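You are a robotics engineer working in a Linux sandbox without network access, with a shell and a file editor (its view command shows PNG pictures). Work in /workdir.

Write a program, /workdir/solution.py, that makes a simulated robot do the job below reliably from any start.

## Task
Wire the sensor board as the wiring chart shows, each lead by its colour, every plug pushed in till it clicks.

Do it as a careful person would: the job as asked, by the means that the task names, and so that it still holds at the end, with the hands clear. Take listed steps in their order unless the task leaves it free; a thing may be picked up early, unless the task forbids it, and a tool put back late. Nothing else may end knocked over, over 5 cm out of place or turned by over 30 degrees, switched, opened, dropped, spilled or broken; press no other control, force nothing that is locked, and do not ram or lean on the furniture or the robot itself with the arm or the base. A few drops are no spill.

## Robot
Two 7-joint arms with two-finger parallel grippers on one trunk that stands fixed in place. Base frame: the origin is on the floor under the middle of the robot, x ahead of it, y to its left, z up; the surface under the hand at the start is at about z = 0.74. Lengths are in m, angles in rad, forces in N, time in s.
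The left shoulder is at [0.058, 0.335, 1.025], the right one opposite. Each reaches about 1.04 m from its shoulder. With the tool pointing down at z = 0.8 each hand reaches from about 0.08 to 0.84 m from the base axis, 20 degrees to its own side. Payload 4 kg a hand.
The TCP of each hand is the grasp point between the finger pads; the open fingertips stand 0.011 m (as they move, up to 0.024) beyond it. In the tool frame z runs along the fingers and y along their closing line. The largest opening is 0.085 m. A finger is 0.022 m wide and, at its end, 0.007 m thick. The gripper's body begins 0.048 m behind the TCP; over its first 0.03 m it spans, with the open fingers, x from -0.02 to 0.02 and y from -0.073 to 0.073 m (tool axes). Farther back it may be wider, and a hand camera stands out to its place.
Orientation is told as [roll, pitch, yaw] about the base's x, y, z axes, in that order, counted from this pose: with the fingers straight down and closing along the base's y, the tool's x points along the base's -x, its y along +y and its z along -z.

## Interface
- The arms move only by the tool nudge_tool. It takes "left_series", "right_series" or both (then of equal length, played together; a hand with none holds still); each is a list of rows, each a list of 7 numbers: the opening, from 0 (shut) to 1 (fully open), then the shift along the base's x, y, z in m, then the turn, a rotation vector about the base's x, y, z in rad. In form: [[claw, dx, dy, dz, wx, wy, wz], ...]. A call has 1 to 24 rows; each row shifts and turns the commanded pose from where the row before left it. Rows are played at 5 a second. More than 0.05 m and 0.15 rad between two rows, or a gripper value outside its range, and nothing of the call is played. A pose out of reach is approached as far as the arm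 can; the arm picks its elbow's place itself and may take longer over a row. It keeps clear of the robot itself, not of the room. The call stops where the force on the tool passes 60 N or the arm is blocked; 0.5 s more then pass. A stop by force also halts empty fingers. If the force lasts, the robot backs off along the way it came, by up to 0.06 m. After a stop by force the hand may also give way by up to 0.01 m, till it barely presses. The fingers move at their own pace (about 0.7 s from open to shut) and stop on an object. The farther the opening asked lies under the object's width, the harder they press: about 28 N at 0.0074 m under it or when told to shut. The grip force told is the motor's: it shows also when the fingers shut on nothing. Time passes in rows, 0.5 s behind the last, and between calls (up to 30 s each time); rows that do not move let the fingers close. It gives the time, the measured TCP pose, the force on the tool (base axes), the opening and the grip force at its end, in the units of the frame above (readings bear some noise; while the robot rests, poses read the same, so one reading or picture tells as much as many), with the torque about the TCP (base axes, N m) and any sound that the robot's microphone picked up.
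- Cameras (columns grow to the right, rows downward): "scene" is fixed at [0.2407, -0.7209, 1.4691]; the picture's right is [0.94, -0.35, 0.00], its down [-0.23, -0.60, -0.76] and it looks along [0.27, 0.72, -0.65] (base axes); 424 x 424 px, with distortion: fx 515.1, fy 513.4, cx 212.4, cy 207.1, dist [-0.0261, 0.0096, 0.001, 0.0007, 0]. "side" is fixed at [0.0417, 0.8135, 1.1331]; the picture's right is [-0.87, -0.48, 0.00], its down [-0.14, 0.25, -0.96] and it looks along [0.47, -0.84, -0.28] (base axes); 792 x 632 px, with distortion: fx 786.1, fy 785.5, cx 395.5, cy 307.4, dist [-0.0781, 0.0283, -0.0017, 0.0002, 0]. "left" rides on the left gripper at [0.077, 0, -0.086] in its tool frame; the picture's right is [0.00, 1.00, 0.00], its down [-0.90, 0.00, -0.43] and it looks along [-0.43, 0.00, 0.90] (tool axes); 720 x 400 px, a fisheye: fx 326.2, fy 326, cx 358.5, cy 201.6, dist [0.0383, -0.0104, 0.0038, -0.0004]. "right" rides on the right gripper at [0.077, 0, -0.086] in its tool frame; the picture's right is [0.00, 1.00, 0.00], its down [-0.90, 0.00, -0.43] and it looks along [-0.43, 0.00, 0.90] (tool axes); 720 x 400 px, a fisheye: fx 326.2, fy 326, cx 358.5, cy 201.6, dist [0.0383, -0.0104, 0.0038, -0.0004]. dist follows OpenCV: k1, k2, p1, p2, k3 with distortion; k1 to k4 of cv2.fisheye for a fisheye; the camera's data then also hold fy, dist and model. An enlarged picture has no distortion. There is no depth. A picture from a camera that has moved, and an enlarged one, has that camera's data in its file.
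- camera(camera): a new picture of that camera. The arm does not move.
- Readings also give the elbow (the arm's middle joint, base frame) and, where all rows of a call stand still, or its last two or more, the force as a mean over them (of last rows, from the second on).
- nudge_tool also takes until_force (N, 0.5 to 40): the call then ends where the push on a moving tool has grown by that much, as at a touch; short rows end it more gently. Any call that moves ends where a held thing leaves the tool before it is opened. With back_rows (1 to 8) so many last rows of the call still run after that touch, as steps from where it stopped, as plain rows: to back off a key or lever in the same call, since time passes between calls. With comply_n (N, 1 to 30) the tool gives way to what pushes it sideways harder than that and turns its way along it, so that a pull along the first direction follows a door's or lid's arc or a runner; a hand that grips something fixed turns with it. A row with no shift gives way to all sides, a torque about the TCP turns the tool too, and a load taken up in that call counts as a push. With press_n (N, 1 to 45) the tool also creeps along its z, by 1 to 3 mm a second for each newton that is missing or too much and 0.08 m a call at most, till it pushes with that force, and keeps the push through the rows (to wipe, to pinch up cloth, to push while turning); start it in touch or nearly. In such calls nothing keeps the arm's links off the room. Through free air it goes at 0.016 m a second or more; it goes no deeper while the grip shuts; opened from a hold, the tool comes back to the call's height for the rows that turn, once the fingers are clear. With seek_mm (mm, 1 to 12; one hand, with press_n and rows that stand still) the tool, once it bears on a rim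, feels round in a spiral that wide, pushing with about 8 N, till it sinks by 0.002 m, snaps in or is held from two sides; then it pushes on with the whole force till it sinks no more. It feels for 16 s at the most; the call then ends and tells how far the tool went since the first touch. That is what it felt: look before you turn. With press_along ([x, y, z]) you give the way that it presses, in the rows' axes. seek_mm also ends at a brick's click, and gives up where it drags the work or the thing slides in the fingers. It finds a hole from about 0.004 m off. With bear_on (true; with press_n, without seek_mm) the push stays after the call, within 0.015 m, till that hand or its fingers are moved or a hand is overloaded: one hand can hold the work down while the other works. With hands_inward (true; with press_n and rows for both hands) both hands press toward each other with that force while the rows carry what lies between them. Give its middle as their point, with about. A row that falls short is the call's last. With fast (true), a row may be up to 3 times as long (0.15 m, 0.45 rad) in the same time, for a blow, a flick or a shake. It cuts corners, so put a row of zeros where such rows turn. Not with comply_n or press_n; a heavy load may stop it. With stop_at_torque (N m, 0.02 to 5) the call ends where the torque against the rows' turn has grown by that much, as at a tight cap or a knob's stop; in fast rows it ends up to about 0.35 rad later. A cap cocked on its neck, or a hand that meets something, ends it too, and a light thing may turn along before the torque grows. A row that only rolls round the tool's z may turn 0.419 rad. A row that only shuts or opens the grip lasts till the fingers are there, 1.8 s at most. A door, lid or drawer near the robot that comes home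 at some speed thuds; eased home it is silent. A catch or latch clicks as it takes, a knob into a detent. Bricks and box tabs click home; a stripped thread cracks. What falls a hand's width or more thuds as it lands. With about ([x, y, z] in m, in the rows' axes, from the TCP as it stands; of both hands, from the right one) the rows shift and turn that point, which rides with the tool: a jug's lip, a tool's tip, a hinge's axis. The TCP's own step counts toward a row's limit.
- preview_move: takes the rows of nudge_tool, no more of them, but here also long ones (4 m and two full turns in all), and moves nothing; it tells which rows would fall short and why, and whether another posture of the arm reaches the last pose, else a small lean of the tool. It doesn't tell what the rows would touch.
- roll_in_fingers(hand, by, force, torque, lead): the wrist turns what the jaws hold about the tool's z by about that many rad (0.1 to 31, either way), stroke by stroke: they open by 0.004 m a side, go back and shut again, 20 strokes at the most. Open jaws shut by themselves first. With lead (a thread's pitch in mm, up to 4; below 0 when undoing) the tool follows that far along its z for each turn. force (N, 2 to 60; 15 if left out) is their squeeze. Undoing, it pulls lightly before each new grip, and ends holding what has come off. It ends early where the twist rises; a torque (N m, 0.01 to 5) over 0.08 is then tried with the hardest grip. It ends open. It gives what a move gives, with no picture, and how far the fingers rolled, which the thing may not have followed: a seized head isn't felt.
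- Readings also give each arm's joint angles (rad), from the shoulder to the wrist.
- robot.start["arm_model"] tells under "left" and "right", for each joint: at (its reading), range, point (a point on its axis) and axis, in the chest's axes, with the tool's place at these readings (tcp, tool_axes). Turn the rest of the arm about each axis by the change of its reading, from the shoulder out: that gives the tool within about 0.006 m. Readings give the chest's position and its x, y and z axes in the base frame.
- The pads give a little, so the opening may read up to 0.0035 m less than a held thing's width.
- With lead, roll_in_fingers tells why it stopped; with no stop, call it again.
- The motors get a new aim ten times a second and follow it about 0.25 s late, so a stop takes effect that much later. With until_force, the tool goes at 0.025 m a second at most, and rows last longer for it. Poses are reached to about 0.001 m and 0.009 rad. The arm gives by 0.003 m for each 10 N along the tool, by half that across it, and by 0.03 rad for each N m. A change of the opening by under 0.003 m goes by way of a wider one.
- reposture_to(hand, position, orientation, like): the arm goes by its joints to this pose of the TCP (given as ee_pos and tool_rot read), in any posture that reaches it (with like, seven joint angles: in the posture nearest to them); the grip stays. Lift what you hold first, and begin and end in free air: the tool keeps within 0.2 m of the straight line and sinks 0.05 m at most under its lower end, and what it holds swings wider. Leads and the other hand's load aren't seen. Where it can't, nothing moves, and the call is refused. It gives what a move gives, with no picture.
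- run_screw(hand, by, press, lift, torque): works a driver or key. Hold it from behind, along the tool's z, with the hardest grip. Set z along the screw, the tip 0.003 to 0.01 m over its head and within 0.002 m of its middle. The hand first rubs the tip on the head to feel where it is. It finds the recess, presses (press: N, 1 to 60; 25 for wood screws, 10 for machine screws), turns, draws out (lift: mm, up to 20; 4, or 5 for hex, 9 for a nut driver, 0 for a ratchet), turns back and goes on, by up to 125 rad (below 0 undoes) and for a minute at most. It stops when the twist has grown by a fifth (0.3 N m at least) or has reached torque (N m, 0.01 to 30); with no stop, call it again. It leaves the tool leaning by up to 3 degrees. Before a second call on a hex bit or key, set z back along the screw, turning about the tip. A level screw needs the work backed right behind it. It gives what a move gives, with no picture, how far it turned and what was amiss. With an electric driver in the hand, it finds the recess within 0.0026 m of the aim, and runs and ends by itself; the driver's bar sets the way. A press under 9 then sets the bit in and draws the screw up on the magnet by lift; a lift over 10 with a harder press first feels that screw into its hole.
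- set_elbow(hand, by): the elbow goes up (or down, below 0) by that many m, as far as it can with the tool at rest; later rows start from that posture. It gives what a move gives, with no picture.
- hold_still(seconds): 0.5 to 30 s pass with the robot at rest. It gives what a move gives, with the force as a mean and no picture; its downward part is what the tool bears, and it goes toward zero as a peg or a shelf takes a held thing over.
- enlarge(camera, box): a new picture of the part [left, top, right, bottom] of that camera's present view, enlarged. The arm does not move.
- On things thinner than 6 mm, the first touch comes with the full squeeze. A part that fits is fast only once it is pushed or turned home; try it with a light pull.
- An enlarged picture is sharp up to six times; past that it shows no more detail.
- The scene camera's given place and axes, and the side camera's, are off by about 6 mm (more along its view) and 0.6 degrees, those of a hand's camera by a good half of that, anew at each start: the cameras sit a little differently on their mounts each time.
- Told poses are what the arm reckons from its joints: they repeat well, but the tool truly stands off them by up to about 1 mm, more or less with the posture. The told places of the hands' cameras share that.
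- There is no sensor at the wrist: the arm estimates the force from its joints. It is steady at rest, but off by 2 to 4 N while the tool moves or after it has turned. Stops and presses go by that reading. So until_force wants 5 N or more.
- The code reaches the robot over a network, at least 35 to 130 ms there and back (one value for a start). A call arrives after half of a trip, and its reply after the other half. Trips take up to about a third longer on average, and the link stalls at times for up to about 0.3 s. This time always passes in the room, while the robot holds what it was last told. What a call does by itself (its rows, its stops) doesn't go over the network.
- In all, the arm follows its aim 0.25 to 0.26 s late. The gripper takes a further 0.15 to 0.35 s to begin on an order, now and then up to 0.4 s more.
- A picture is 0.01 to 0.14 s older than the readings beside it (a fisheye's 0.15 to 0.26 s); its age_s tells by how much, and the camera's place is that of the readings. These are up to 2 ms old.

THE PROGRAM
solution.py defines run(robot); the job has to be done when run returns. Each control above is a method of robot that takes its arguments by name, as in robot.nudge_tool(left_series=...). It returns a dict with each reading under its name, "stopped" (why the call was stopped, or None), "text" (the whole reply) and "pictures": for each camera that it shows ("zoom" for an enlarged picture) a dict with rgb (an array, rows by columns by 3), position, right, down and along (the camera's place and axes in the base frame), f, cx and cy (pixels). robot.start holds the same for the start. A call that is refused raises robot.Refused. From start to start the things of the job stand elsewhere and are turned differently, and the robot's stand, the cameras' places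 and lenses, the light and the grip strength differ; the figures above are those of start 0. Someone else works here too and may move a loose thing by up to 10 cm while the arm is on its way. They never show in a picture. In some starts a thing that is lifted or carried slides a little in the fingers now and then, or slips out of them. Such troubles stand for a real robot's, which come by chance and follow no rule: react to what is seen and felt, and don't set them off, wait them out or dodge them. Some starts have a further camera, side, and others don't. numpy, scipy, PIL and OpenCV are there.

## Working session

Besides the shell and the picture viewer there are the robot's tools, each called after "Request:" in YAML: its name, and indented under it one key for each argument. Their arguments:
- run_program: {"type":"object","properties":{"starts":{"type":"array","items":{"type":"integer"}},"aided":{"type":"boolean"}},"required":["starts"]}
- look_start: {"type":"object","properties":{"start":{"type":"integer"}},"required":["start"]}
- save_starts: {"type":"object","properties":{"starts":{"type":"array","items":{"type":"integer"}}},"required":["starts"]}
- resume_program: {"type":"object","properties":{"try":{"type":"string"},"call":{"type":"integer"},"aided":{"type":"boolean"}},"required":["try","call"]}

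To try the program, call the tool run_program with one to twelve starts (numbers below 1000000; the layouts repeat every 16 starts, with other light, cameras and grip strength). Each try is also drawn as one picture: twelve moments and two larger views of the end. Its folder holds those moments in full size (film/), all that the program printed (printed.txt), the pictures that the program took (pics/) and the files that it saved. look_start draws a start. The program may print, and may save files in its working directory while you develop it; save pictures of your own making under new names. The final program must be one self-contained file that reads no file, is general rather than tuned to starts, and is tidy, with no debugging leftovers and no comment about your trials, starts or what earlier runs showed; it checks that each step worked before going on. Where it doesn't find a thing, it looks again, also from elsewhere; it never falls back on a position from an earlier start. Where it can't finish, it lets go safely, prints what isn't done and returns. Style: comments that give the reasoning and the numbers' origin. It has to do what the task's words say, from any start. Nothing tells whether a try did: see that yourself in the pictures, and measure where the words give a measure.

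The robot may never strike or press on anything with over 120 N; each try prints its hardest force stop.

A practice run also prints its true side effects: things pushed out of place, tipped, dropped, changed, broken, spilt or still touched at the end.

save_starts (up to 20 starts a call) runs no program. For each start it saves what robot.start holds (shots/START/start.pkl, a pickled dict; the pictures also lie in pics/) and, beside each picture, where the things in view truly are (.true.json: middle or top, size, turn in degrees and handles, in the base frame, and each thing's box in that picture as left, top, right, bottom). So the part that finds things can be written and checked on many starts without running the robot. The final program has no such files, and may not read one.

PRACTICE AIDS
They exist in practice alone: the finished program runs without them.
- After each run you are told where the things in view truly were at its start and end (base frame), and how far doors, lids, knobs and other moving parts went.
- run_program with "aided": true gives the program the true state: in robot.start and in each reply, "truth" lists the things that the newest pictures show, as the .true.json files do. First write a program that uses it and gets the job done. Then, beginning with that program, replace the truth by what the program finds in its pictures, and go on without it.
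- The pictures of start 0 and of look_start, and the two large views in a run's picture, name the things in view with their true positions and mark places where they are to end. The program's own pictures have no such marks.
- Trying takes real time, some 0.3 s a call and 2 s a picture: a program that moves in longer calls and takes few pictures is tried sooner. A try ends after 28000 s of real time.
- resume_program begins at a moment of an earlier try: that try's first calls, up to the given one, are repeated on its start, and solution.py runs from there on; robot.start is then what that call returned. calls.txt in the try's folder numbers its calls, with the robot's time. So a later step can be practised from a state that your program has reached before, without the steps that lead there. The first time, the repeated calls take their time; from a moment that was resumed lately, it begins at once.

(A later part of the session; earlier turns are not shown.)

```bash
cd /workdir && cat src/g_grip.py src/h_survey.py; sed -n 270,352p src/i_job.py
```

```text
# ---------------------------------------------------------------- grips

# The fingers lean forward by 13 degrees: that keeps the box on the gripper's
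# front off the beacon's lamp when the plug is home.
TILT = 0.23
# With nearly shut fingers the tips end 23.5 mm beyond the TCP.
FINGERTIP = 0.0235
# The pads' middle takes the plug on its coloured body, this far behind the tip.
GRIPS_AT = (0.034, 0.031, 0.038)
# Openings that pass a plug by 2.5 mm a side, and that just hold it without a squeeze.
NARROW, CAGE = 0.02, 0.0155
# So wide open, the fingers do not hide the place that they will take.
HOVER_OPENING = 0.036
# The board's outline as (top, how far it stands out, how far from the block's
# middle it begins): the rail, the faces, and the parts on top of the devices.
BOARD_STEPS = ((TABLE_Z + 0.015, 0.015, 0.0), (TABLE_Z + 0.095, 0.0, 0.0), (TABLE_Z + 0.175, -0.012, 0.12))


def hand_outline(opening):
    """Points of the gripper in its tool frame. Fingers and links are given as
    sections (z, half size in x, half size in y), as seen in pictures of it."""
    half = opening / 2
    sections = np.array([(-0.085, 0.02, 0.05), (-0.06, 0.02, 0.0615 + 0.28 * half), (-0.035, 0.02, 0.046 + 0.6 * half),
                         (-0.012, 0.014, half + 0.029), (0.0155, FINGER_HALF_WIDTH, half + 0.013),
                         (FINGERTIP, FINGER_HALF_WIDTH, half + FINGER_THICKNESS)])
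    fingers = grid(np.linspace(-1, 1, 5), np.linspace(-1, 1, 11), np.r_[sections[:, 0], np.arange(-0.08, 0.02, 0.005)])
    for column in (0, 1):
        fingers[:, column] *= np.interp(fingers[:, 2], sections[:, 0], sections[:, column + 1])
    body = [0.044 * heading(turn) + z * UP for turn in np.arange(0, 6.28, 0.26) for z in (-0.085, -0.12, -0.16)]
    camera = grid((0.06, 0.08, 0.1), (-0.017, 0.0, 0.017), (-0.075, -0.095, -0.115))
    box = grid([-0.06], (-0.02, 0.0, 0.02), (-0.1, -0.125, -0.15))
    return np.vstack([fingers, body, camera, box])


def grip_pose(handle, tilt=0.0, roll=0.0, opening=0.0):
    """The pads' middle line runs through the handle, and the lowest corner of
    the fingertips keeps its gap."""
    rot = tool_rot(yaw_of(handle.axis), tilt, roll)
    lowest = np.abs(rot[2]) @ [FINGER_HALF_WIDTH, opening / 2 + FINGER_THICKNESS, FINGERTIP]
    return handle.point + (TABLE_Z + handle.gap + lowest - handle.point[2]) / rot[2, 2] * rot[:, 2], rot


def plug_grip(handle):
    """The grip for plugging in. The hand tilts with the plug, but only half way
    with one that its cable props up, as that sinks when it is touched."""
    return grip_pose(handle, TILT + max(handle.axis[2], handle.axis[2] / 2))


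def pinch(handle, facing):
    """The grip for shifting, with the hand facing the plug's tip (1) or away from it (-1)."""
    return grip_pose(handle._replace(axis=facing * handle.axis))


def plug_at(handle):
    return Plug(handle.point + handle.slack * handle.axis, handle.axis, 1.0)


def into_tool(plug, pose):
    tcp, rot = pose
    return Plug((plug.tip - tcp) @ rot, plug.axis @ rot, plug.score)


def out_of_tool(held, pose):
    tcp, rot = pose
    return Plug(tcp + rot @ held.tip, rot @ held.axis, held.score)


def holding_pose(held, tip, yaw, roll=0.0, above=0.0):
    """The pose that puts the held plug level, facing yaw, with its tip there or that far
    above. Above rolls with the hand, so that the place stays in sight between the fingers."""
    rot = tool_rot(yaw, TILT, roll)
    rot = Rotation.align_vectors([heading(yaw)], [rot @ held.axis])[0].as_matrix() @ rot
    return tip - above * tool_rot(yaw, 0.0, roll)[:, 2] - rot @ held.tip, rot


def aloft(hand, point, height):
    """The pose that high over a point of the table. The higher it is, the more the
    fingers tilt away from the shoulder: so the arm reaches, and the lead hangs straight down."""
    tcp = np.r_[point[:2], TABLE_Z + height]
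    yaw = yaw_of(tcp - mirrored(SHOULDER, hand))
    tilt = min(np.arange(TILT, 1.35, 0.05),
               key=lambda tilt: strain(hand, (tcp, tool_rot(yaw, tilt))) + 0.5 * abs(tilt - TILT - 1.4 * height))
    return tcp, tool_rot(yaw, tilt)


def clearance(board, seated, pose, opening, steps=BOARD_STEPS):
    """How far a hand that comes straight down to this pose stays off the board
    and off the plugs in the seated sockets."""
    tcp, rot = pose
    points = tcp + hand_outline(opening) @ rot.T
    front, left, z = board.front(points), board.leftward(points), points[:, 2]
    gaps = [np.where((z < top) & (np.abs(left) >= begin), front - out, 1.0) for top, out, begin in steps]
    for socket in seated:
        beside = np.maximum(np.abs(left - board.leftward(socket)) - PLUG_RADIUS, front - PLUG_LENGTH + SEATED_DEPTH)
        gaps.append(np.where(z < SOCKET_Z + PLUG_RADIUS + 0.003, beside, 1.0))
    return np.min(gaps)


def way_in(board, seated, handle):
    """The poses that bring the fingers round a lying plug, last the grip, and
    the plug's handle by then; or None. The knuckles need 70 mm beside a plug.
    Nearer the board the hand leans away from it, slides the plug out between
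    loose fingers, and then stands up straight."""
    if clearance(board, seated, plug_grip(handle), opening_for(handle)) > 0.004:
        return [plug_grip(handle)], handle
    left = frame(handle.axis)[1]
    side = np.sign(left @ board.inward)
    for roll in side * np.arange(0.1, 0.4, 0.05):
        down = grip_pose(handle, 0.0, roll, NARROW)
        # The upper finger has to reach down to the plug's middle, or it rides over it.
        deep = handle.gap + abs(roll) * (CAGE + FINGER_THICKNESS) < PLUG_RADIUS + 0.0006
        if deep and clearance(board, seated, down, NARROW) > 0.002:
            for slide in np.arange(0.005, 0.1, 0.005):
                moved = handle._replace(point=handle.point - side * slide * left)
                poses = [grip_pose(h, 0.0, roll, CAGE) for h in (handle, moved)] + [plug_grip(moved)]
                if all(clearance(board, seated, pose, CAGE) > 0.006 for pose in poses[1:]):
                    return [down] + poses, moved
    return None


# ---------------------------------------------------------------- the survey

def look_at_face(arms, hand, board, left, front=0.19, height=0.17):
    """The camera looks down on the sockets at about 45 degrees, clear of the fingers."""
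    arms.call_up(hand)
    place = board.point(front, left, SOCKET_Z + height)
    arms.move(hand, camera_pose(place, tool_rot(board.yaw, 0.42)), opening=MAX_OPENING, settle=True)


class Survey:
    """Finds the board and its sockets, and reads from the chart what joins what."""

    def __init__(self, arms):
        self.arms = arms
        self.board = None
        self.leads = []
        self.sockets = {}

    def prepare(self):
        arms = self.arms
        start = arms.robot.start["pictures"]
        good = {hand: arms.calibrate(hand, start[hand]) for hand in HANDS}
        blocks = [find_block(arms.view(hand, start[hand])) for hand in HANDS]
        for hand in HANDS:
            if not good[hand]:
                arms.move(hand, (mirrored(FLIP_PLACE, hand), tool_rot(0.0)), settle=True)
                if not arms.calibrate(hand, arms.robot.camera(camera=hand)["pictures"][hand]):
                    raise GiveUp(f"the {hand} camera does not show its fingers clearly")
            arms.flip(hand)
        return [b for b in blocks if b is not None]

    def find_ports(self, guesses):
        arms = self.arms
        for attempt in range(4):
            if attempt >= len(guesses):
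                hand = HANDS[attempt % 2]
                arms.call_up(hand)
                arms.move(hand, (mirrored(np.array([0.46, 0.08, 1.08]), hand), tool_rot(0.0, 0.15)), settle=True)
                guess = find_block(arms.look(hand))
            else:
                guess = guesses[attempt]
            if guess is None:
                continue
            # The yellow patch's middle lies some 15 mm behind the front face.
            board = Board(guess - [0.015, 0, 0], 0.0)
            hand = HANDS[(int(guess[1] < 0) + attempt) % 2]
            look_at_face(arms, hand, board, 0.0)
            view = arms.look(hand)
            ports = pick_ports(sockets_in_view(view, board, 0.0, 0.16, 0.045))
            if ports is not None:
                board = Board.through(ports, ports.mean(0))
                ports = pick_ports(sockets_in_view(view, board, 0.0, 0.11, 0.008))
            if ports is not None:
                self.board = Board.through(ports, ports.mean(0))
                return ports
        raise Setback("the junction block's ports were not found")

    def find_chart(self, first):
        """The white chart can overexpose a camera, which falsifies the hues. So the
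        camera comes first that shows the table nearest to mid grey."""
        arms, board = self.arms, self.board
        hand = min(HANDS, key=lambda h: abs(np.mean(arms.grey[h]) - 120))
        places = [(0.0, 0.16, 1.2), (-0.12, 0.18, 1.22), (0.12, 0.18, 1.22), (0.0, 0.22, 1.22), (0.0, 0.1, 1.15)]
        for left, front, z in places[first:] + places[:first]:
            arms.call_up(hand)
            pose = camera_pose(board.point(front, left, z), tool_rot(board.yaw, 0.72))
            if arms.can_reach(hand, pose):
                arms.move(hand, pose, settle=True)
                rows = read_chart(arms.zoom(hand, board.point(-CHART_BEHIND, left, CHART_Z), 400), board)
                if rows:
                    return rows, hand
            hand = other(hand)
        raise Setback("the wiring chart could not be read")

    def find_devices(self, first_hand, front, height):
        """The devices' sockets and labels; each hand looks along its side of the rail."""
        arms, board = self.arms, self.board
        sockets, labels = [], []
        for hand in (first_hand, other(first_hand)):
            left = DEVICES_AT * SIDE[hand]
            look_at_face(arms, hand, board, left, front, height)
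            view = arms.zoom(hand, board.point(0, left, SOCKET_Z + 0.01), 390)
            for socket in sockets_in_view(view, board, left, 0.16, 0.012):
                label = read_label(view, board, socket)
                if label is not None:
                    sockets.append(socket)
                    labels.append(label)
        return sockets, labels

    def make(self):
        guesses, ports = self.prepare(), None
        for attempt, (front, height) in enumerate(((0.2, 0.17), (0.2, 0.21), (0.17, 0.18), (0.23, 0.19))):
            try:
                ports = self.find_ports(guesses[attempt:]) if ports is None else ports
                rows, hand = self.find_chart(attempt)
                devices, labels = self.find_devices(hand, front, height)
                order = match_names([name for _, _, name in rows], labels)
                break
            except (*SETBACKS, self.arms.robot.Refused) as setback:
                print(f"Setback: {setback}.")
        else:
            raise GiveUp("the board could not be surveyed")
        # The whole row of sockets gives the board's direction better than the block.
        board = self.board = Board.through(np.vstack([ports, devices]), ports.mean(0))
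        for (port, hue, _), device in zip(rows, order):
            # The ports are numbered from the left, as printed on the block.
            ends = {f"port {port + 1}": ports[port], f"the device for port {port + 1}": devices[device]}
            self.sockets.update({name: board.point(0, board.leftward(p), SOCKET_Z) for name, p in ends.items()})
            colour = colour_among(hue, [row[1] for row in rows if row[0] != port])
            self.leads.append(Lead(f"lead {port + 1}", colour, tuple(ends)))
            print(f"Chart: the lead of hue {hue:.0f} joins port {port + 1} to the device "
                  f"{board.leftward(devices[device]):+.3f} m left of the block.")

    def let_go(self, hand):
        """Open by 3 mm a side, which keeps off the next port's plug, and draw back. A
        bent cable stays wedged in so narrow a gap, so it gets as much room as a plug."""
        arms = self.arms
        if arms.opening[hand] < NARROW:
            arms.grip(hand, max(arms.width(hand) + 0.0065, NARROW))
        self.holding.pop(hand, None)
        tcp, rot = arms.pose(hand)
        clear = tcp - 0.04 * rot[:, 2]
        arms.move(hand, (clear, rot), step=0.025)
        arms.move(hand, (clear - 0.02 * self.board.inward + 0.09 * UP, rot), opening=HOVER_OPENING, step=0.025)

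    # ---- plugging in

    def way_to_socket(self, hand, held, grip, socket, flight):
        """From the grip to 60 mm before the socket and 15 mm over it, where the camera sees
        the socket beyond the plug's nose. In four legs: up, across at full height, down till
        the lead's other plug lies on the table, and on."""
        board, roll = self.board, self.roll_for(hand, held, socket)
        over = holding_pose(held, socket - 0.075 * board.inward, board.yaw, roll, 0.045)
        before = holding_pose(held, socket - 0.06 * board.inward, board.yaw, roll, 0.015)
        # The nose stands 23 mm beyond the pads.
        drawn = self.drawn_back(grip, out_of_tool(held, grip).axis, 0.025)
        up = raised(drawn, 0.07)
        if flight is None:
            # Turning swings the stiff cable out behind, so near the table's edge the turn waits.
            start, end = board.front(up[0]), board.front(over[0])
            inward = [(up[0] + (over[0] - up[0]) * (start - 0.19) / (start - end), up[1])] if start > 0.21 else []
            return [], [], [], [drawn, up, *inward, over, before]
        # A lead that lies under another would be hooked round it when its plugs are
        # carried back over it. So it is lifted out whole and laid down on top.
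        foot, landing, _ = flight
        rise = [drawn, up, aloft(hand, up[0] + 0.35 * (foot - up[0]), 0.22), aloft(hand, foot, 0.36),
                aloft(hand, foot, HOIST), aloft(hand, foot + 0.1 * (landing - foot), HOIST)]
        lower = aloft(hand, landing + 0.08 * (over[0] - landing), TOUCHDOWN)
        onward = [aloft(hand, landing + 0.75 * (over[0] - landing), 0.42), over, before]
        return rise, [aloft(hand, landing, HOIST)], [lower], onward

    def plug_in(self, hand, lead, plug, name, flight):
        arms, board, socket = self.arms, self.board, self.sockets[name]
        first = handle_on(plug, GRIPS_AT[0])
        poses, handle = way_in(board, self.seated(), first)
        held = into_tool(plug_at(handle), poses[-1])
        pushed = holding_pose(held, socket + 0.025 * board.inward, board.yaw, self.roll_for(hand, held, socket))
        legs = self.way_to_socket(hand, held, poses[-1], socket, flight)
        arms.call_up(hand)
        if not arms.can_reach(hand, raised(poses[0], 0.14), *poses, *chain(*legs), pushed):
            return False
        view = self.hover(hand, lead, poses[0], first)
        plug = self.measure(lead, plug, view)
        way = way_in(board, self.seated(), self.clearest(lead, [handle_on(plug, at) for at in GRIPS_AT], view, 6))
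        if way is None:
            raise Setback(f"a plug of {lead.name} lies too near the board")
        poses, handle = way
        if len(poses) == 1:
            self.descend(hand, poses[0], opening_for(handle), spare_for(handle))
        else:
            self.descend(hand, poses[0], NARROW)
            arms.grip(hand, CAGE)
            arms.move(hand, *poses[1:], step=0.008, turn=0.08)
        self.squeeze(hand, lead, handle)
        self.carry_in(hand, lead, name, plug_at(handle), flight)
        return True

    def carry_in(self, hand, lead, name, plug, flight):
        """With this plug in the fingers: to its socket, in, and away."""
        arms, board = self.arms, self.board
        held = into_tool(plug, arms.pose(hand))
        rise, across, lower, onward = self.way_to_socket(hand, held, arms.pose(hand), self.sockets[name], flight)
        if flight is not None:
            arms.move(hand, *rise, *([] if flight.covered else across), step=0.028, turn=0.12)
            # A lead that is torn from the fingers flies far. So where the pull grows, it goes down.
            if flight.covered and not arms.tow(hand, across, TUG):
                print(f"{lead.name}: is caught, and is laid down early.")
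            else:
                # The hanging plug swings by 0.1 m. Lowered slowly, it meets the table in mid swing.
                arms.move(hand, *lower, step=0.008)
        arms.move(hand, *onward, step=0.028, turn=0.12, settle=True)
        self.insert(hand, lead, name, held)
        tcp, rot = arms.pose(hand)
        pads = tcp + (SOCKET_Z - tcp[2]) / rot[2, 2] * rot[:, 2]
        self.plugged[name] = Seat(hand, tool_angles(hand, rot)[2], board.point(0, board.leftward(pads), SOCKET_Z))
```

```bash
cd /workdir && cat dev/tops.py | head -40; for r in 174 175 178 171; do echo == $r; grep -n '^## \|Setback\|> table' runs/034_start$r/trace.txt | cut -c1-230 | head -40; done
```

```text
# tops.py RUN [cols]: stitched top view of every overview
import sys; sys.path[:0]=['/workdir/dev','/workdir/tmp']
from ov import *
ims=[]
last=None
for r,board,leads,sockets,plugged,views,n in steps(sys.argv[1]):
    if len(sys.argv)>3 and not int(sys.argv[3])<=n<=int(sys.argv[4]): continue
    vs=sorted(views(),key=lambda v:-board.leftward(v.origin))
    area=S.sheet(board.point(-.03,.66,.742),-board.left,-board.inward,1.32,.45,.0022)
    half=area.shape[1]//2; parts=[]
    for v,a in zip(vs,(area[:,:half],area[:,half:])):
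        p=v.project(a).astype(np.float32); im=cv2.remap(v.picture['rgb'],p[...,0],p[...,1],cv2.INTER_LINEAR); parts.append(np.clip(im*(140/np.mean(r.grey['left' if v is vs[0] else 'right'])),0,255).astype(np.uint8))
    im=np.ascontiguousarray(np.hstack(parts))
    if last is not None and np.abs(cv2.blur(im.astype(np.float32)-last,(3,3))).max(2).__gt__(40).sum()<60: continue
    last=im.astype(np.float32); cv2.putText(im,str(n),(2,200),0,.5,(255,255,0),1); ims.append(im)
c=int(sys.argv[2]) if len(sys.argv)>2 else 3
while len(ims)%c: ims.append(0*ims[0])
cv2.imwrite('/workdir/tmp/m.png',np.vstack([np.hstack(ims[i:i+c]) for i in range(0,len(ims),c)])[...,::-1])
== 174
34:   > table 1: 71/106/-102 31/95/-102 | 3: 180/3/-84 223/-3/-84 | 4: 70/-172/96 28/-169/96 | 5: 205/-128/54 238/-106/54 | 6: 291/127/-96 248/124/-96
45:## plug_in [right, lead 4, Plug(tip [0.535, -0.1897, 0.7475] yaw 96 pitch 0.0 sc 0.95), port 4, [[0.478, -0.5196, 0.74], [0.478, -0.5106, 0.7475], False]]
57:## squeeze [right, lead 4, H([0.532, -0.221] yaw 95 s 0.034)]
79:   > table 1: 71/105/-102 30/96/-102 | 3: 222/0/-84 180/3/-84 | 4: 150/-459/-96 | 5: 240/-105/54 | 6: 248/124/-96 290/127/-96
87:## plug_in [right, lead 4, Plug(tip [0.4543, -0.5425, 0.7475] yaw -96 pitch 0.0 sc 0.91), the device for port 4, None]
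97:## squeeze [right, lead 4, H([0.461, -0.503] yaw -95 s 0.034)]
113:   > table 1: 71/106/-102 31/94/-108 | 3: 180/1/-84 222/-1/-84 | 5: 241/-103/48 204/-128/54 | 6: 290/127/-96 248/125/-96
122:## plug_in [left, lead 1, Plug(tip [0.5314, 0.0228, 0.7475] yaw -102 pitch 0.0 sc 0.98), the device for port 1, [[0.4796, 0.3434, 0.74], [0.4494, 0.2295, 0.7475], False]]
134:## squeeze [left, lead 1, H([0.529, 0.059] yaw -105 s 0.034)]
154:   > table 1: 208/322/90 | 3: 230/-2/-84 181/2/-84 | 5: 242/-103/48 204/-129/54 | 6: 249/124/-96 291/127/-96
161:## plug_in [left, lead 1, Plug(tip [0.4014, 0.3046, 0.7475] yaw 90 pitch 0.0 sc 0.88), port 1, None]
171:## squeeze [left, lead 1, H([0.401, 0.271] yaw 88 s 0.034)]
187:   > table 3: 253/-2/-102 181/-38/-84 | 5: 242/-103/48 203/-129/54 | 6: 249/125/-96 291/127/-96
194:## plug_in [right, lead 5, Plug(tip [0.3891, -0.1291, 0.7475] yaw 48 pitch 0.0 sc 0.99), the device for port 5, [[0.4182, -0.4125, 0.74], [0.4784, -0.3106, 0.7475], True]]
204:## squeeze [right, lead 5, H([0.368, -0.153] yaw 48 s 0.034)]
225:   > table 3: 181/-35/-84 260/-5/-96 | 5: 146/-235/-84 | 6: 249/125/-96 291/127/-96
230:## plug_in [right, lead 5, Plug(tip [0.4658, -0.3184, 0.7475] yaw -84 pitch 0.0 sc 0.97), port 5, None]
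240:## squeeze [right, lead 5, H([0.464, -0.283] yaw -80 s 0.034)]
256:   > table 3: 260/-3/-96 181/-35/-84 | 6: 294/136/-96 254/147/-120
261:## shift [lead 6, Plug(tip [0.3117, 0.0529, 0.7475] yaw -96 pitch 0.0 sc 0.93)]
270:## squeeze [left, lead 6, H([0.319, 0.12] yaw -98 s 0.068), 0]
272:## lay_down [left, lead 6, H([0.319, 0.12] yaw -98 s 0.068), [0.3117, 0.0529, 0.7475]]
285:   > table 3: 261/-4/-96 182/-36/-84 | 6: 135/115/-96 255/146/-114
290:## plug_in [right, lead 6, Plug(tip [0.4707, 0.0316, 0.7475] yaw -96 pitch 0.0 sc 0.93), port 6, [[0.4654, 0.233, 0.74], [0.448, -0.5105, 0.7475], False]]
300:## squeeze [right, lead 6, H([0.473, 0.065] yaw -92 s 0.034)]
322:   > table 3: 262/-3/-102 177/-37/-90
325:## relay [lead 6, port 6]
354:   > table 3: 261/-3/-102 177/-35/-90 | 6: 164/-481/-84
357:## plug_in [right, lead 6, Plug(tip [0.4472, -0.5643, 0.7475] yaw -84 pitch 0.0 sc 0.89), the device for port 6, None]
367:## squeeze [right, lead 6, H([0.446, -0.524] yaw -85 s 0.034)]
383:   > table 3: 263/-4/-102 178/-36/-90
386:## plug_in [left, lead 3, Plug(tip [0.3392, -0.0869, 0.7475] yaw -102 pitch 0.0 sc 1.00), port 3, [[0.4188, -0.0548, 0.74], [0.4797, 0.4094, 0.7475], True]]
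396:## squeeze [left, lead 3, H([0.347, -0.052] yaw -102 s 0.034)]
417:   > table 3: 143/403/90
418:## plug_in [left, lead 3, Plug(tip [0.4671, 0.3855, 0.7475] yaw 90 pitch 0.0 sc 0.75), the device for port 3, None]
428:## squeeze [left, lead 3, H([0.467, 0.352] yaw 86 s 0.034)]
440:## check_seated []
475:## push_home [the device for port 3]
486:## push_home [port 1]
496:## push_home [port 3]
== 175
35:   > table 1: 46/126/-120 79/147/-120 | 3: 199/69/-102 157/60/-102 | 4: 75/-28/90 35/-24/90 | 5: 246/-78/96 288/-80/90 | 6: 275/119/-90 316/120/-90
46:## plug_in [right, lead 4, Plug(tip [0.5851, -0.0961, 0.7475] yaw 90 pitch 0.0 sc 0.93), port 4, [[0.5314, -0.4274, 0.74], [0.532, -0.5614, 0.7475], False]]
56:## squeeze [right, lead 4, H([0.585, -0.126] yaw 92 s 0.034)]
76:   > table 1: 46/126/-120 81/145/-120 | 3: 199/68/-102 158/59/-102 | 4: 162/-393/-78 | 5: 287/-84/90 246/-81/96 | 6: 275/120/-90 316/119/-90
85:## plug_in [right, lead 4, Plug(tip [0.5062, -0.5267, 0.7475] yaw -78 pitch 0.0 sc 0.88), the device for port 4, None]
95:## squeeze [right, lead 4, H([0.499, -0.49] yaw -79 s 0.034)]
111:   > table 1: 47/125/-120 80/146/-120 | 3: 199/68/-102 158/60/-96 | 5: 268/-87/90 287/-84/90 | 6: 316/120/-90 274/119/-90
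120:## plug_in [right, lead 6, Plug(tip [0.386, -0.016, 0.7475] yaw -90 pitch 0.0 sc 0.90), port 6, [[0.4686, 0.2266, 0.74], [0.502, -0.5615, 0.7475], False]]
130:## squeeze [right, lead 6, H([0.387, 0.019] yaw -89 s 0.034)]
152:   > table 1: 46/126/-120 80/146/-120 | 3: 198/67/-102 158/60/-102 | 5: 267/-81/96 286/-80/90
159:## relay [lead 6, port 6]
188:   > table 1: 80/146/-120 47/125/-120 | 3: 157/59/-102 198/69/-102 | 5: 297/-84/96 | 6: 182/-415/-84
194:## plug_in [right, lead 6, Plug(tip [0.483, -0.5494, 0.7475] yaw -84 pitch 0.0 sc 0.86), the device for port 6, None]
204:## squeeze [right, lead 6, H([0.479, -0.512] yaw -84 s 0.034)]
220:   > table 1: 81/146/-120 47/125/-120 | 3: 158/58/-102 199/68/-102 | 5: 331/-79/102 317/-71/90
227:## plug_in [right, lead 1, Plug(tip [0.5624, 0.0162, 0.7475] yaw -120 pitch 0.0 sc 0.97), port 1, [[0.5289, 0.164, 0.74], [0.5018, -0.5015, 0.7475], False]]
237:## squeeze [right, lead 1, H([0.58, 0.043] yaw -120 s 0.034)]
259:   > table 1: 198/-324/-60 | 3: 199/67/-96 158/58/-102 | 5: 329/-82/96 314/-136/102
264:## plug_in [right, lead 1, Plug(tip [0.4794, -0.4544, 0.7475] yaw -60 pitch 0.0 sc 0.93), the device for port 1, None]
274:## squeeze [right, lead 1, H([0.462, -0.423] yaw -61 s 0.034)]
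290:   > table 3: 199/66/-96 159/57/-102 | 5: 330/-84/102 320/-76/102
295:## plug_in [left, lead 3, Plug(tip [0.4572, -0.0686, 0.7475] yaw -96 pitch 0.0 sc 0.98), port 3, [[0.5265, 0.2516, 0.74], [0.528, 0.3586, 0.7475], False]]
302:PRINT Setback: lead 3 has no room for the fingers there.
303:## recover []
310:   > table 3: 198/71/-96 158/59/-102 | 5: 330/-86/102 316/-70/96
315:## shift [lead 5, Plug(tip [0.3233, -0.1562, 0.7475] yaw 102 pitch 0.0 sc 0.86)]
321:PRINT Setback: lead 5 has no room for the fingers there.
322:## recover []
329:   > table 3: 198/69/-96 157/58/-102 | 5: 331/-83/102 315/-73/96
334:## plug_in [left, lead 3, Plug(tip [0.4956, -0.0754, 0.7475] yaw -102 pitch 0.0 sc 0.90), port 3, [[0.5285, 0.2506, 0.74], [0.528, 0.3586, 0.7475], False]]
341:PRINT Setback: lead 3 has no room for the fingers there.
342:## recover []
349:   > table 3: 199/68/-96 158/60/-102 | 5: 330/-80/102 316/-75/90
354:## shift [lead 5, Plug(tip [0.324, -0.1498, 0.7475] yaw 102 pitch 0.0 sc 0.83)]
364:## squeeze [right, lead 5, H([0.322, -0.146] yaw 102 s -0.003), 0]
366:## lay_down [right, lead 5, H([0.322, -0.146] yaw 102 s -0.003), [0.324, -0.1498, 0.7475]]
379:   > table 3: 200/68/-102 157/61/-102 | 5: 262/-60/102 314/-75/90
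384:## plug_in [right, lead 5, Plug(tip [0.3917, -0.1294, 0.7475] yaw 102 pitch 0.0 sc 0.99), the device for port 5, [[0.4716, -0.4526, 0.74], [0.5311, -0.3414, 0.7475], False]]
394:## squeeze [right, lead 5, H([0.397, -0.156] yaw 105 s 0.034)]
414:   > table 3: 201/64/-102 158/61/-102 | 5: 137/-220/-84
== 178
35:   > table 1: 88/100/-90 129/113/-102 | 3: 177/89/-90 217/88/-96 | 4: 93/-55/72 132/-41/72 | 5: 254/-157/84 185/-137/90 | 6: 267/187/-66 228/204/-66
46:## plug_in [left, lead 3, Plug(tip [0.5316, 0.0554, 0.7475] yaw -90 pitch 0.0 sc 0.98), port 3, [[0.5273, 0.3834, 0.74], [0.5468, 0.4595, 0.7475], False]]
56:## squeeze [left, lead 3, H([0.535, 0.092] yaw -90 s 0.034)]
76:   > table 1: 130/114/-102 89/101/-90 | 3: 186/379/90 | 4: 132/-40/72 93/-52/72 | 5: 254/-158/84 183/-137/96 | 6: 266/188/-66 229/205/-66
85:## plug_in [left, lead 3, Plug(tip [0.5208, 0.4113, 0.7475] yaw 90 pitch 0.0 sc 0.85), the device for port 3, None]
95:## squeeze [left, lead 3, H([0.524, 0.373] yaw 88 s 0.034)]
111:   > table 1: 90/100/-90 | 4: 133/-42/72 92/-55/72 | 5: 254/-158/84 184/-137/96 | 6: 266/188/-66 216/210/-60
119:## plug_in [left, lead 1, Plug(tip [0.6195, 0.0669, 0.7475] yaw -90 pitch 0.0 sc 0.99), the device for port 1, [[0.579, 0.0997, 0.74], [0.5778, 0.2997, 0.7475], True]]
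129:## squeeze [left, lead 1, H([0.624, 0.103] yaw -92 s 0.034)]
150:   > table 1: 175/260/60 | 4: 133/-41/72 93/-53/72 | 5: 184/-137/90 254/-158/84 | 6: 266/188/-66 217/211/-60
157:## plug_in [left, lead 1, Plug(tip [0.5493, 0.2884, 0.7475] yaw 60 pitch 0.0 sc 0.89), port 1, None]
167:## squeeze [left, lead 1, H([0.534, 0.26] yaw 56 s 0.034)]
183:   > table 4: 132/-40/72 93/-53/72 | 5: 254/-157/84 184/-137/96 | 6: 267/189/-66 216/210/-60
190:## plug_in [right, lead 6, Plug(tip [0.4551, 0.158, 0.7475] yaw -66 pitch 0.0 sc 1.00), port 6, [[0.5182, 0.2241, 0.74], [0.5524, -0.4605, 0.7475], False]]
200:## squeeze [right, lead 6, H([0.444, 0.19] yaw -67 s 0.034)]
221:   > table 4: 132/-41/72 93/-54/72 | 5: 247/-152/96 185/-138/96 | 6: 215/-434/-84
226:## plug_in [right, lead 6, Plug(tip [0.5006, -0.4676, 0.7475] yaw -84 pitch 0.0 sc 0.85), the device for port 6, None]
232:PRINT Setback: no plug of lead 6 is plainly there.
233:## recover []
240:   > table 4: 132/-40/72 94/-56/72 | 5: 246/-151/96 185/-137/96 | 6: 215/-432/-84
245:## shift [lead 6, Plug(tip [0.5006, -0.4656, 0.7475] yaw -84 pitch 0.0 sc 0.87)]
251:PRINT Setback: lead 6 has no room for the fingers there.
252:## recover []
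259:   > table 4: 132/-42/72 93/-55/72 | 5: 247/-152/96 185/-137/96
264:## relay [lead 6, port 6]
293:   > table 4: 131/-42/72 92/-55/72 | 5: 244/-152/96 186/-136/96 | 6: 211/-416/-90
298:## plug_in [right, lead 6, Plug(tip [0.5011, -0.4498, 0.7475] yaw -90 pitch 0.0 sc 0.87), the device for port 6, None]
308:## squeeze [right, lead 6, H([0.503, -0.412] yaw -92 s 0.034)]
324:   > table 4: 132/-41/72 93/-54/72 | 5: 240/-137/90 187/-137/90
329:## plug_in [left, lead 5, Plug(tip [0.4704, -0.105, 0.7475] yaw 90 pitch 0.0 sc 0.97), port 5, [[0.5204, -0.1377, 0.74], [0.547, 0.4195, 0.7475], True]]
339:## squeeze [left, lead 5, H([0.471, -0.141] yaw 93 s 0.034)]
361:   > table 4: 133/-43/72 89/-51/72 | 5: 143/411/78
364:## plug_in [left, lead 5, Plug(tip [0.5712, 0.4429, 0.7475] yaw 78 pitch 0.0 sc 0.82), the device for port 5, None]
374:## squeeze [left, lead 5, H([0.567, 0.406] yaw 74 s 0.034)]
390:   > table 4: 128/-39/72 89/-53/72
393:## plug_in [right, lead 4, Plug(tip [0.5921, -0.0083, 0.7475] yaw 72 pitch 0.0 sc 0.96), port 4, [[0.5798, -0.0397, 0.74], [0.5824, -0.4603, 0.7475], True]]
400:PRINT Setback: lead 4 has no room for the fingers there.
401:## recover []
408:   > table 4: 129/-39/72 89/-51/72
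411:## plug_in [right, lead 4, Plug(tip [0.6315, -0.0193, 0.7475] yaw 72 pitch 0.0 sc 0.87), port 4, [[0.5799, -0.0509, 0.74], [0.5824, -0.4603, 0.7475], True]]
== 171
34:   > table 1: 90/123/-126 56/100/-126 | 3: 144/163/-78 178/158/-72 | 4: 119/-47/72 75/-55/66 | 5: 229/-124/96 269/-128/102 | 6: 296/149/-126 262/129/-114
45:## plug_in [right, lead 4, Plug(tip [0.5467, -0.0757, 0.7475] yaw 66 pitch 0.0 sc 0.93), port 4, [[0.4184, -0.3849, 0.74], [0.4783, -0.5109, 0.7475], False]]
55:## squeeze [right, lead 4, H([0.533, -0.108] yaw 68 s 0.034)]
75:   > table 1: 89/121/-126 56/98/-126 | 3: 143/163/-78 178/156/-72 | 4: 18/-401/-42 | 5: 270/-129/102 208/-144/120 | 6: 296/148/-126 262/128/-114
84:## shift [lead 4, Plug(tip [0.6146, -0.4741, 0.7475] yaw -42 pitch 0.0 sc 0.81)]
93:## squeeze [right, lead 4, H([0.542, -0.377] yaw -47 s 0.125), 0]
95:## lay_down [right, lead 4, H([0.542, -0.377] yaw -47 s 0.125), [0.6146, -0.4741, 0.7475]]
108:   > table 1: 90/124/-126 55/101/-126 | 3: 143/164/-78 178/157/-72 | 4: 127/-411/-60 | 5: 210/-145/120 272/-130/102 | 6: 296/150/-126 262/129/-114
117:## plug_in [right, lead 4, Plug(tip [0.4973, -0.4901, 0.7475] yaw -60 pitch 0.0 sc 0.76), the device for port 4, None]
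127:## squeeze [right, lead 4, H([0.478, -0.453] yaw -58 s 0.034)]
143:   > table 1: 90/122/-126 55/100/-126 | 3: 143/163/-78 178/156/-72 | 5: 269/-130/102 209/-143/120 | 6: 295/150/-126 262/129/-114
152:## plug_in [left, lead 1, Plug(tip [0.4994, 0.0447, 0.7475] yaw -126 pitch 0.0 sc 0.99), the device for port 1, [[0.4791, 0.3471, 0.74], [0.479, 0.2491, 0.7475], False]]
162:## squeeze [left, lead 1, H([0.524, 0.073] yaw -124 s 0.034)]
183:   > table 1: 142/235/72 | 3: 178/157/-72 144/165/-78 | 5: 269/-130/102 207/-145/120 | 6: 297/149/-126 262/130/-114
190:## plug_in [left, lead 1, Plug(tip [0.4773, 0.215, 0.7475] yaw 72 pitch 0.0 sc 0.93), port 1, None]
200:## squeeze [left, lead 1, H([0.468, 0.181] yaw 69 s 0.034)]
216:   > table 3: 179/156/-72 143/160/-78 | 5: 270/-129/102 208/-145/120 | 6: 296/149/-126 262/130/-114
223:## plug_in [left, lead 3, Plug(tip [0.4399, 0.0742, 0.7475] yaw -72 pitch 0.0 sc 0.99), port 3, [[0.4192, 0.3891, 0.74], [0.4792, 0.4091, 0.7475], False]]
233:## squeeze [left, lead 3, H([0.433, 0.108] yaw -73 s 0.034)]
253:   > table 3: 171/337/78 | 5: 270/-129/102 207/-145/120 | 6: 262/128/-114 296/149/-126
258:## plug_in [left, lead 3, Plug(tip [0.4453, 0.3184, 0.7475] yaw 78 pitch 0.0 sc 0.86), the device for port 3, None]
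268:## squeeze [left, lead 3, H([0.441, 0.283] yaw 78 s 0.034)]
284:   > table 5: 269/-130/102 208/-144/120 | 6: 295/150/-126 261/129/-114
289:## plug_in [right, lead 6, Plug(tip [0.334, 0.0481, 0.7475] yaw -114 pitch 0.0 sc 0.96), the device for port 6, [[0.4189, 0.0782, 0.74], [0.4789, 0.1491, 0.7475], True]]
299:## squeeze [right, lead 6, H([0.351, 0.079] yaw -115 s 0.034)]
321:   > table 5: 269/-130/102 210/-144/120 | 6: 120/185/84
324:## plug_in [right, lead 6, Plug(tip [0.4925, 0.1669, 0.7475] yaw 84 pitch 0.0 sc 0.98), port 6, None]
334:## squeeze [right, lead 6, H([0.492, 0.132] yaw 84 s 0.034)]
350:   > table 5: 272/-132/108 210/-145/120
353:## plug_in [right, lead 5, Plug(tip [0.3826, -0.1677, 0.7475] yaw 120 pitch 0.0 sc 0.86), the device for port 5, [[0.4186, -0.1963, 0.74], [0.4785, -0.3109, 0.7475], True]]
360:PRINT Setback: lead 5 has no room for the fingers there.
361:## recover []
368:   > table 5: 272/-131/108 210/-145/120
371:## plug_in [right, lead 5, Plug(tip [0.3263, -0.1503, 0.7475] yaw 108 pitch 0.0 sc 0.87), the device for port 5, [[0.4186, -0.1817, 0.74], [0.4785, -0.3109, 0.7475], True]]
381:## squeeze [right, lead 5, H([0.338, -0.182] yaw 106 s 0.034)]
402:   > table 5: 142/-293/108
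403:## plug_in [right, lead 5, Plug(tip [0.4565, -0.313, 0.7475] yaw 108 pitch 0.0 sc 0.75), port 5, None]
409:PRINT Setback: no plug of lead 5 is plainly there.
410:## recover []
417:   > table 
```

```bash
cd /workdir && cat > tmp/z7.py <<'EOF'
import subprocess,cv2,numpy as np,sys,re
out=[]
for run in ('034_start174','034_start175','034_start178','034_start172','034_start163','034_start171'):
    L=open(f'runs/{run}/trace.txt').read().split('\n')
    k=next(i for i,l in enumerate(L) if l.startswith('## relay'))
    n=max(int(m.group(1)) for l in L[:k] for m in [re.match(r'\s*(\d+)',l)] if m)
    subprocess.run(['python3','dev/tops.py',run,'1',str(n-6),str(n+2)])
    im=cv2.imread('tmp/m.png')[-205:]; cv2.putText(im,run,(60,200),0,.5,(0,255,255),1); out.append(im)
cv2.imwrite('tmp/m.png',cv2.resize(np.vstack([np.hstack(out[i:i+2]) for i in range(0,6,2)]),None,fx=1.4,fy=1.4))
EOF
python3 tmp/z7.py
```

```text
(no output)
```

View /workdir/tmp/m.png

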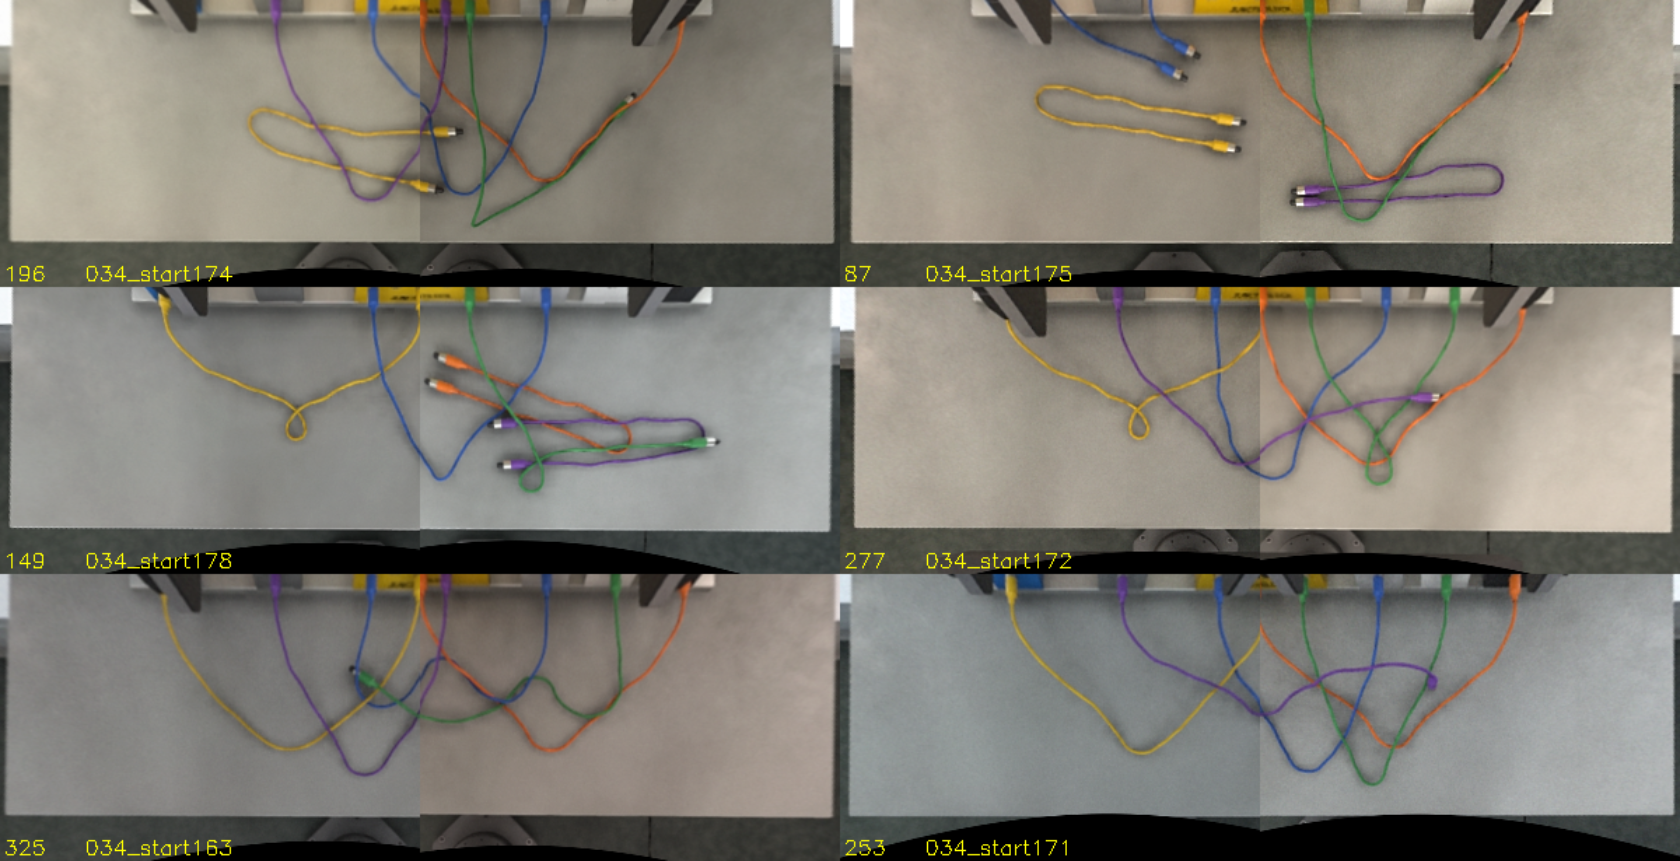

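```bash
cd /workdir && cat dev/build.sh && dev/build.sh && python3 tmp/lint.py; grep -n '.\{121,\}' solution.py; wc solution.py; tail -22 solution.py; grep -n -i 'trial\|earlier\|debug\|open(\|pickle\|truth\|import ' solution.py; grep -n -i '#.*\(start\|run\b\|tried\|test\)' solution.py; md5sum solution.py; cp solution.py old/solution_v13_final.py
```

```text
#!/bin/bash
# build.sh [dev]: concatenates src into solution.py; with "dev" appends the trace hook
cd /workdir
cat src/[a-z]_*.py > tmp/sol.py
cp tmp/sol.py solution.py
if [ "$1" = dev ]; then cat dev/hook.py >> solution.py; fi
python3 -m py_compile solution.py
unused def run
  2063  13494 106028 solution.py
        for action in (self.recover, *(partial(self.arms.park, hand) for hand in HANDS)):
            try:
                action()
            except (*SETBACKS, self.arms.robot.Refused) as trouble:
                print(f"While withdrawing: {trouble}.")


def run(robot):
    arms = Arms(robot)
    survey = Survey(arms)
    try:
        survey.make()
    except (GiveUp, *SETBACKS, robot.Refused) as trouble:
        print(f"Nothing is wired: {trouble}.")
        return
    job = Job(arms, survey)
    done = job.wire()
    job.withdraw()
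    if done:
        print("All leads are plugged in.")
    else:
        print("Not done: " + ", ".join(job.open_sockets() or ["the last check of the plugs"]) + ".")
14:import re
15:from collections import Counter, namedtuple
16:from functools import cached_property, partial
17:from itertools import chain, islice
19:import cv2
20:import numpy as np
21:from scipy import ndimage
22:from scipy.optimize import least_squares, linear_sum_assignment, minimize
23:from scipy.sparse.csgraph import dijkstra
24:from scipy.spatial.transform import Rotation
48:# The shortest and the longest cable, boot to boot. It holds its plug out for about 70 mm.
994:# With the wrist as it starts, its last joint is at its limit when the hand
1453:# Held this high by one plug, the longest lead hangs clear of the table, and the shortest rests on it.
c812514ac1d098fe95c25187baa4b8e7  solution.py
```

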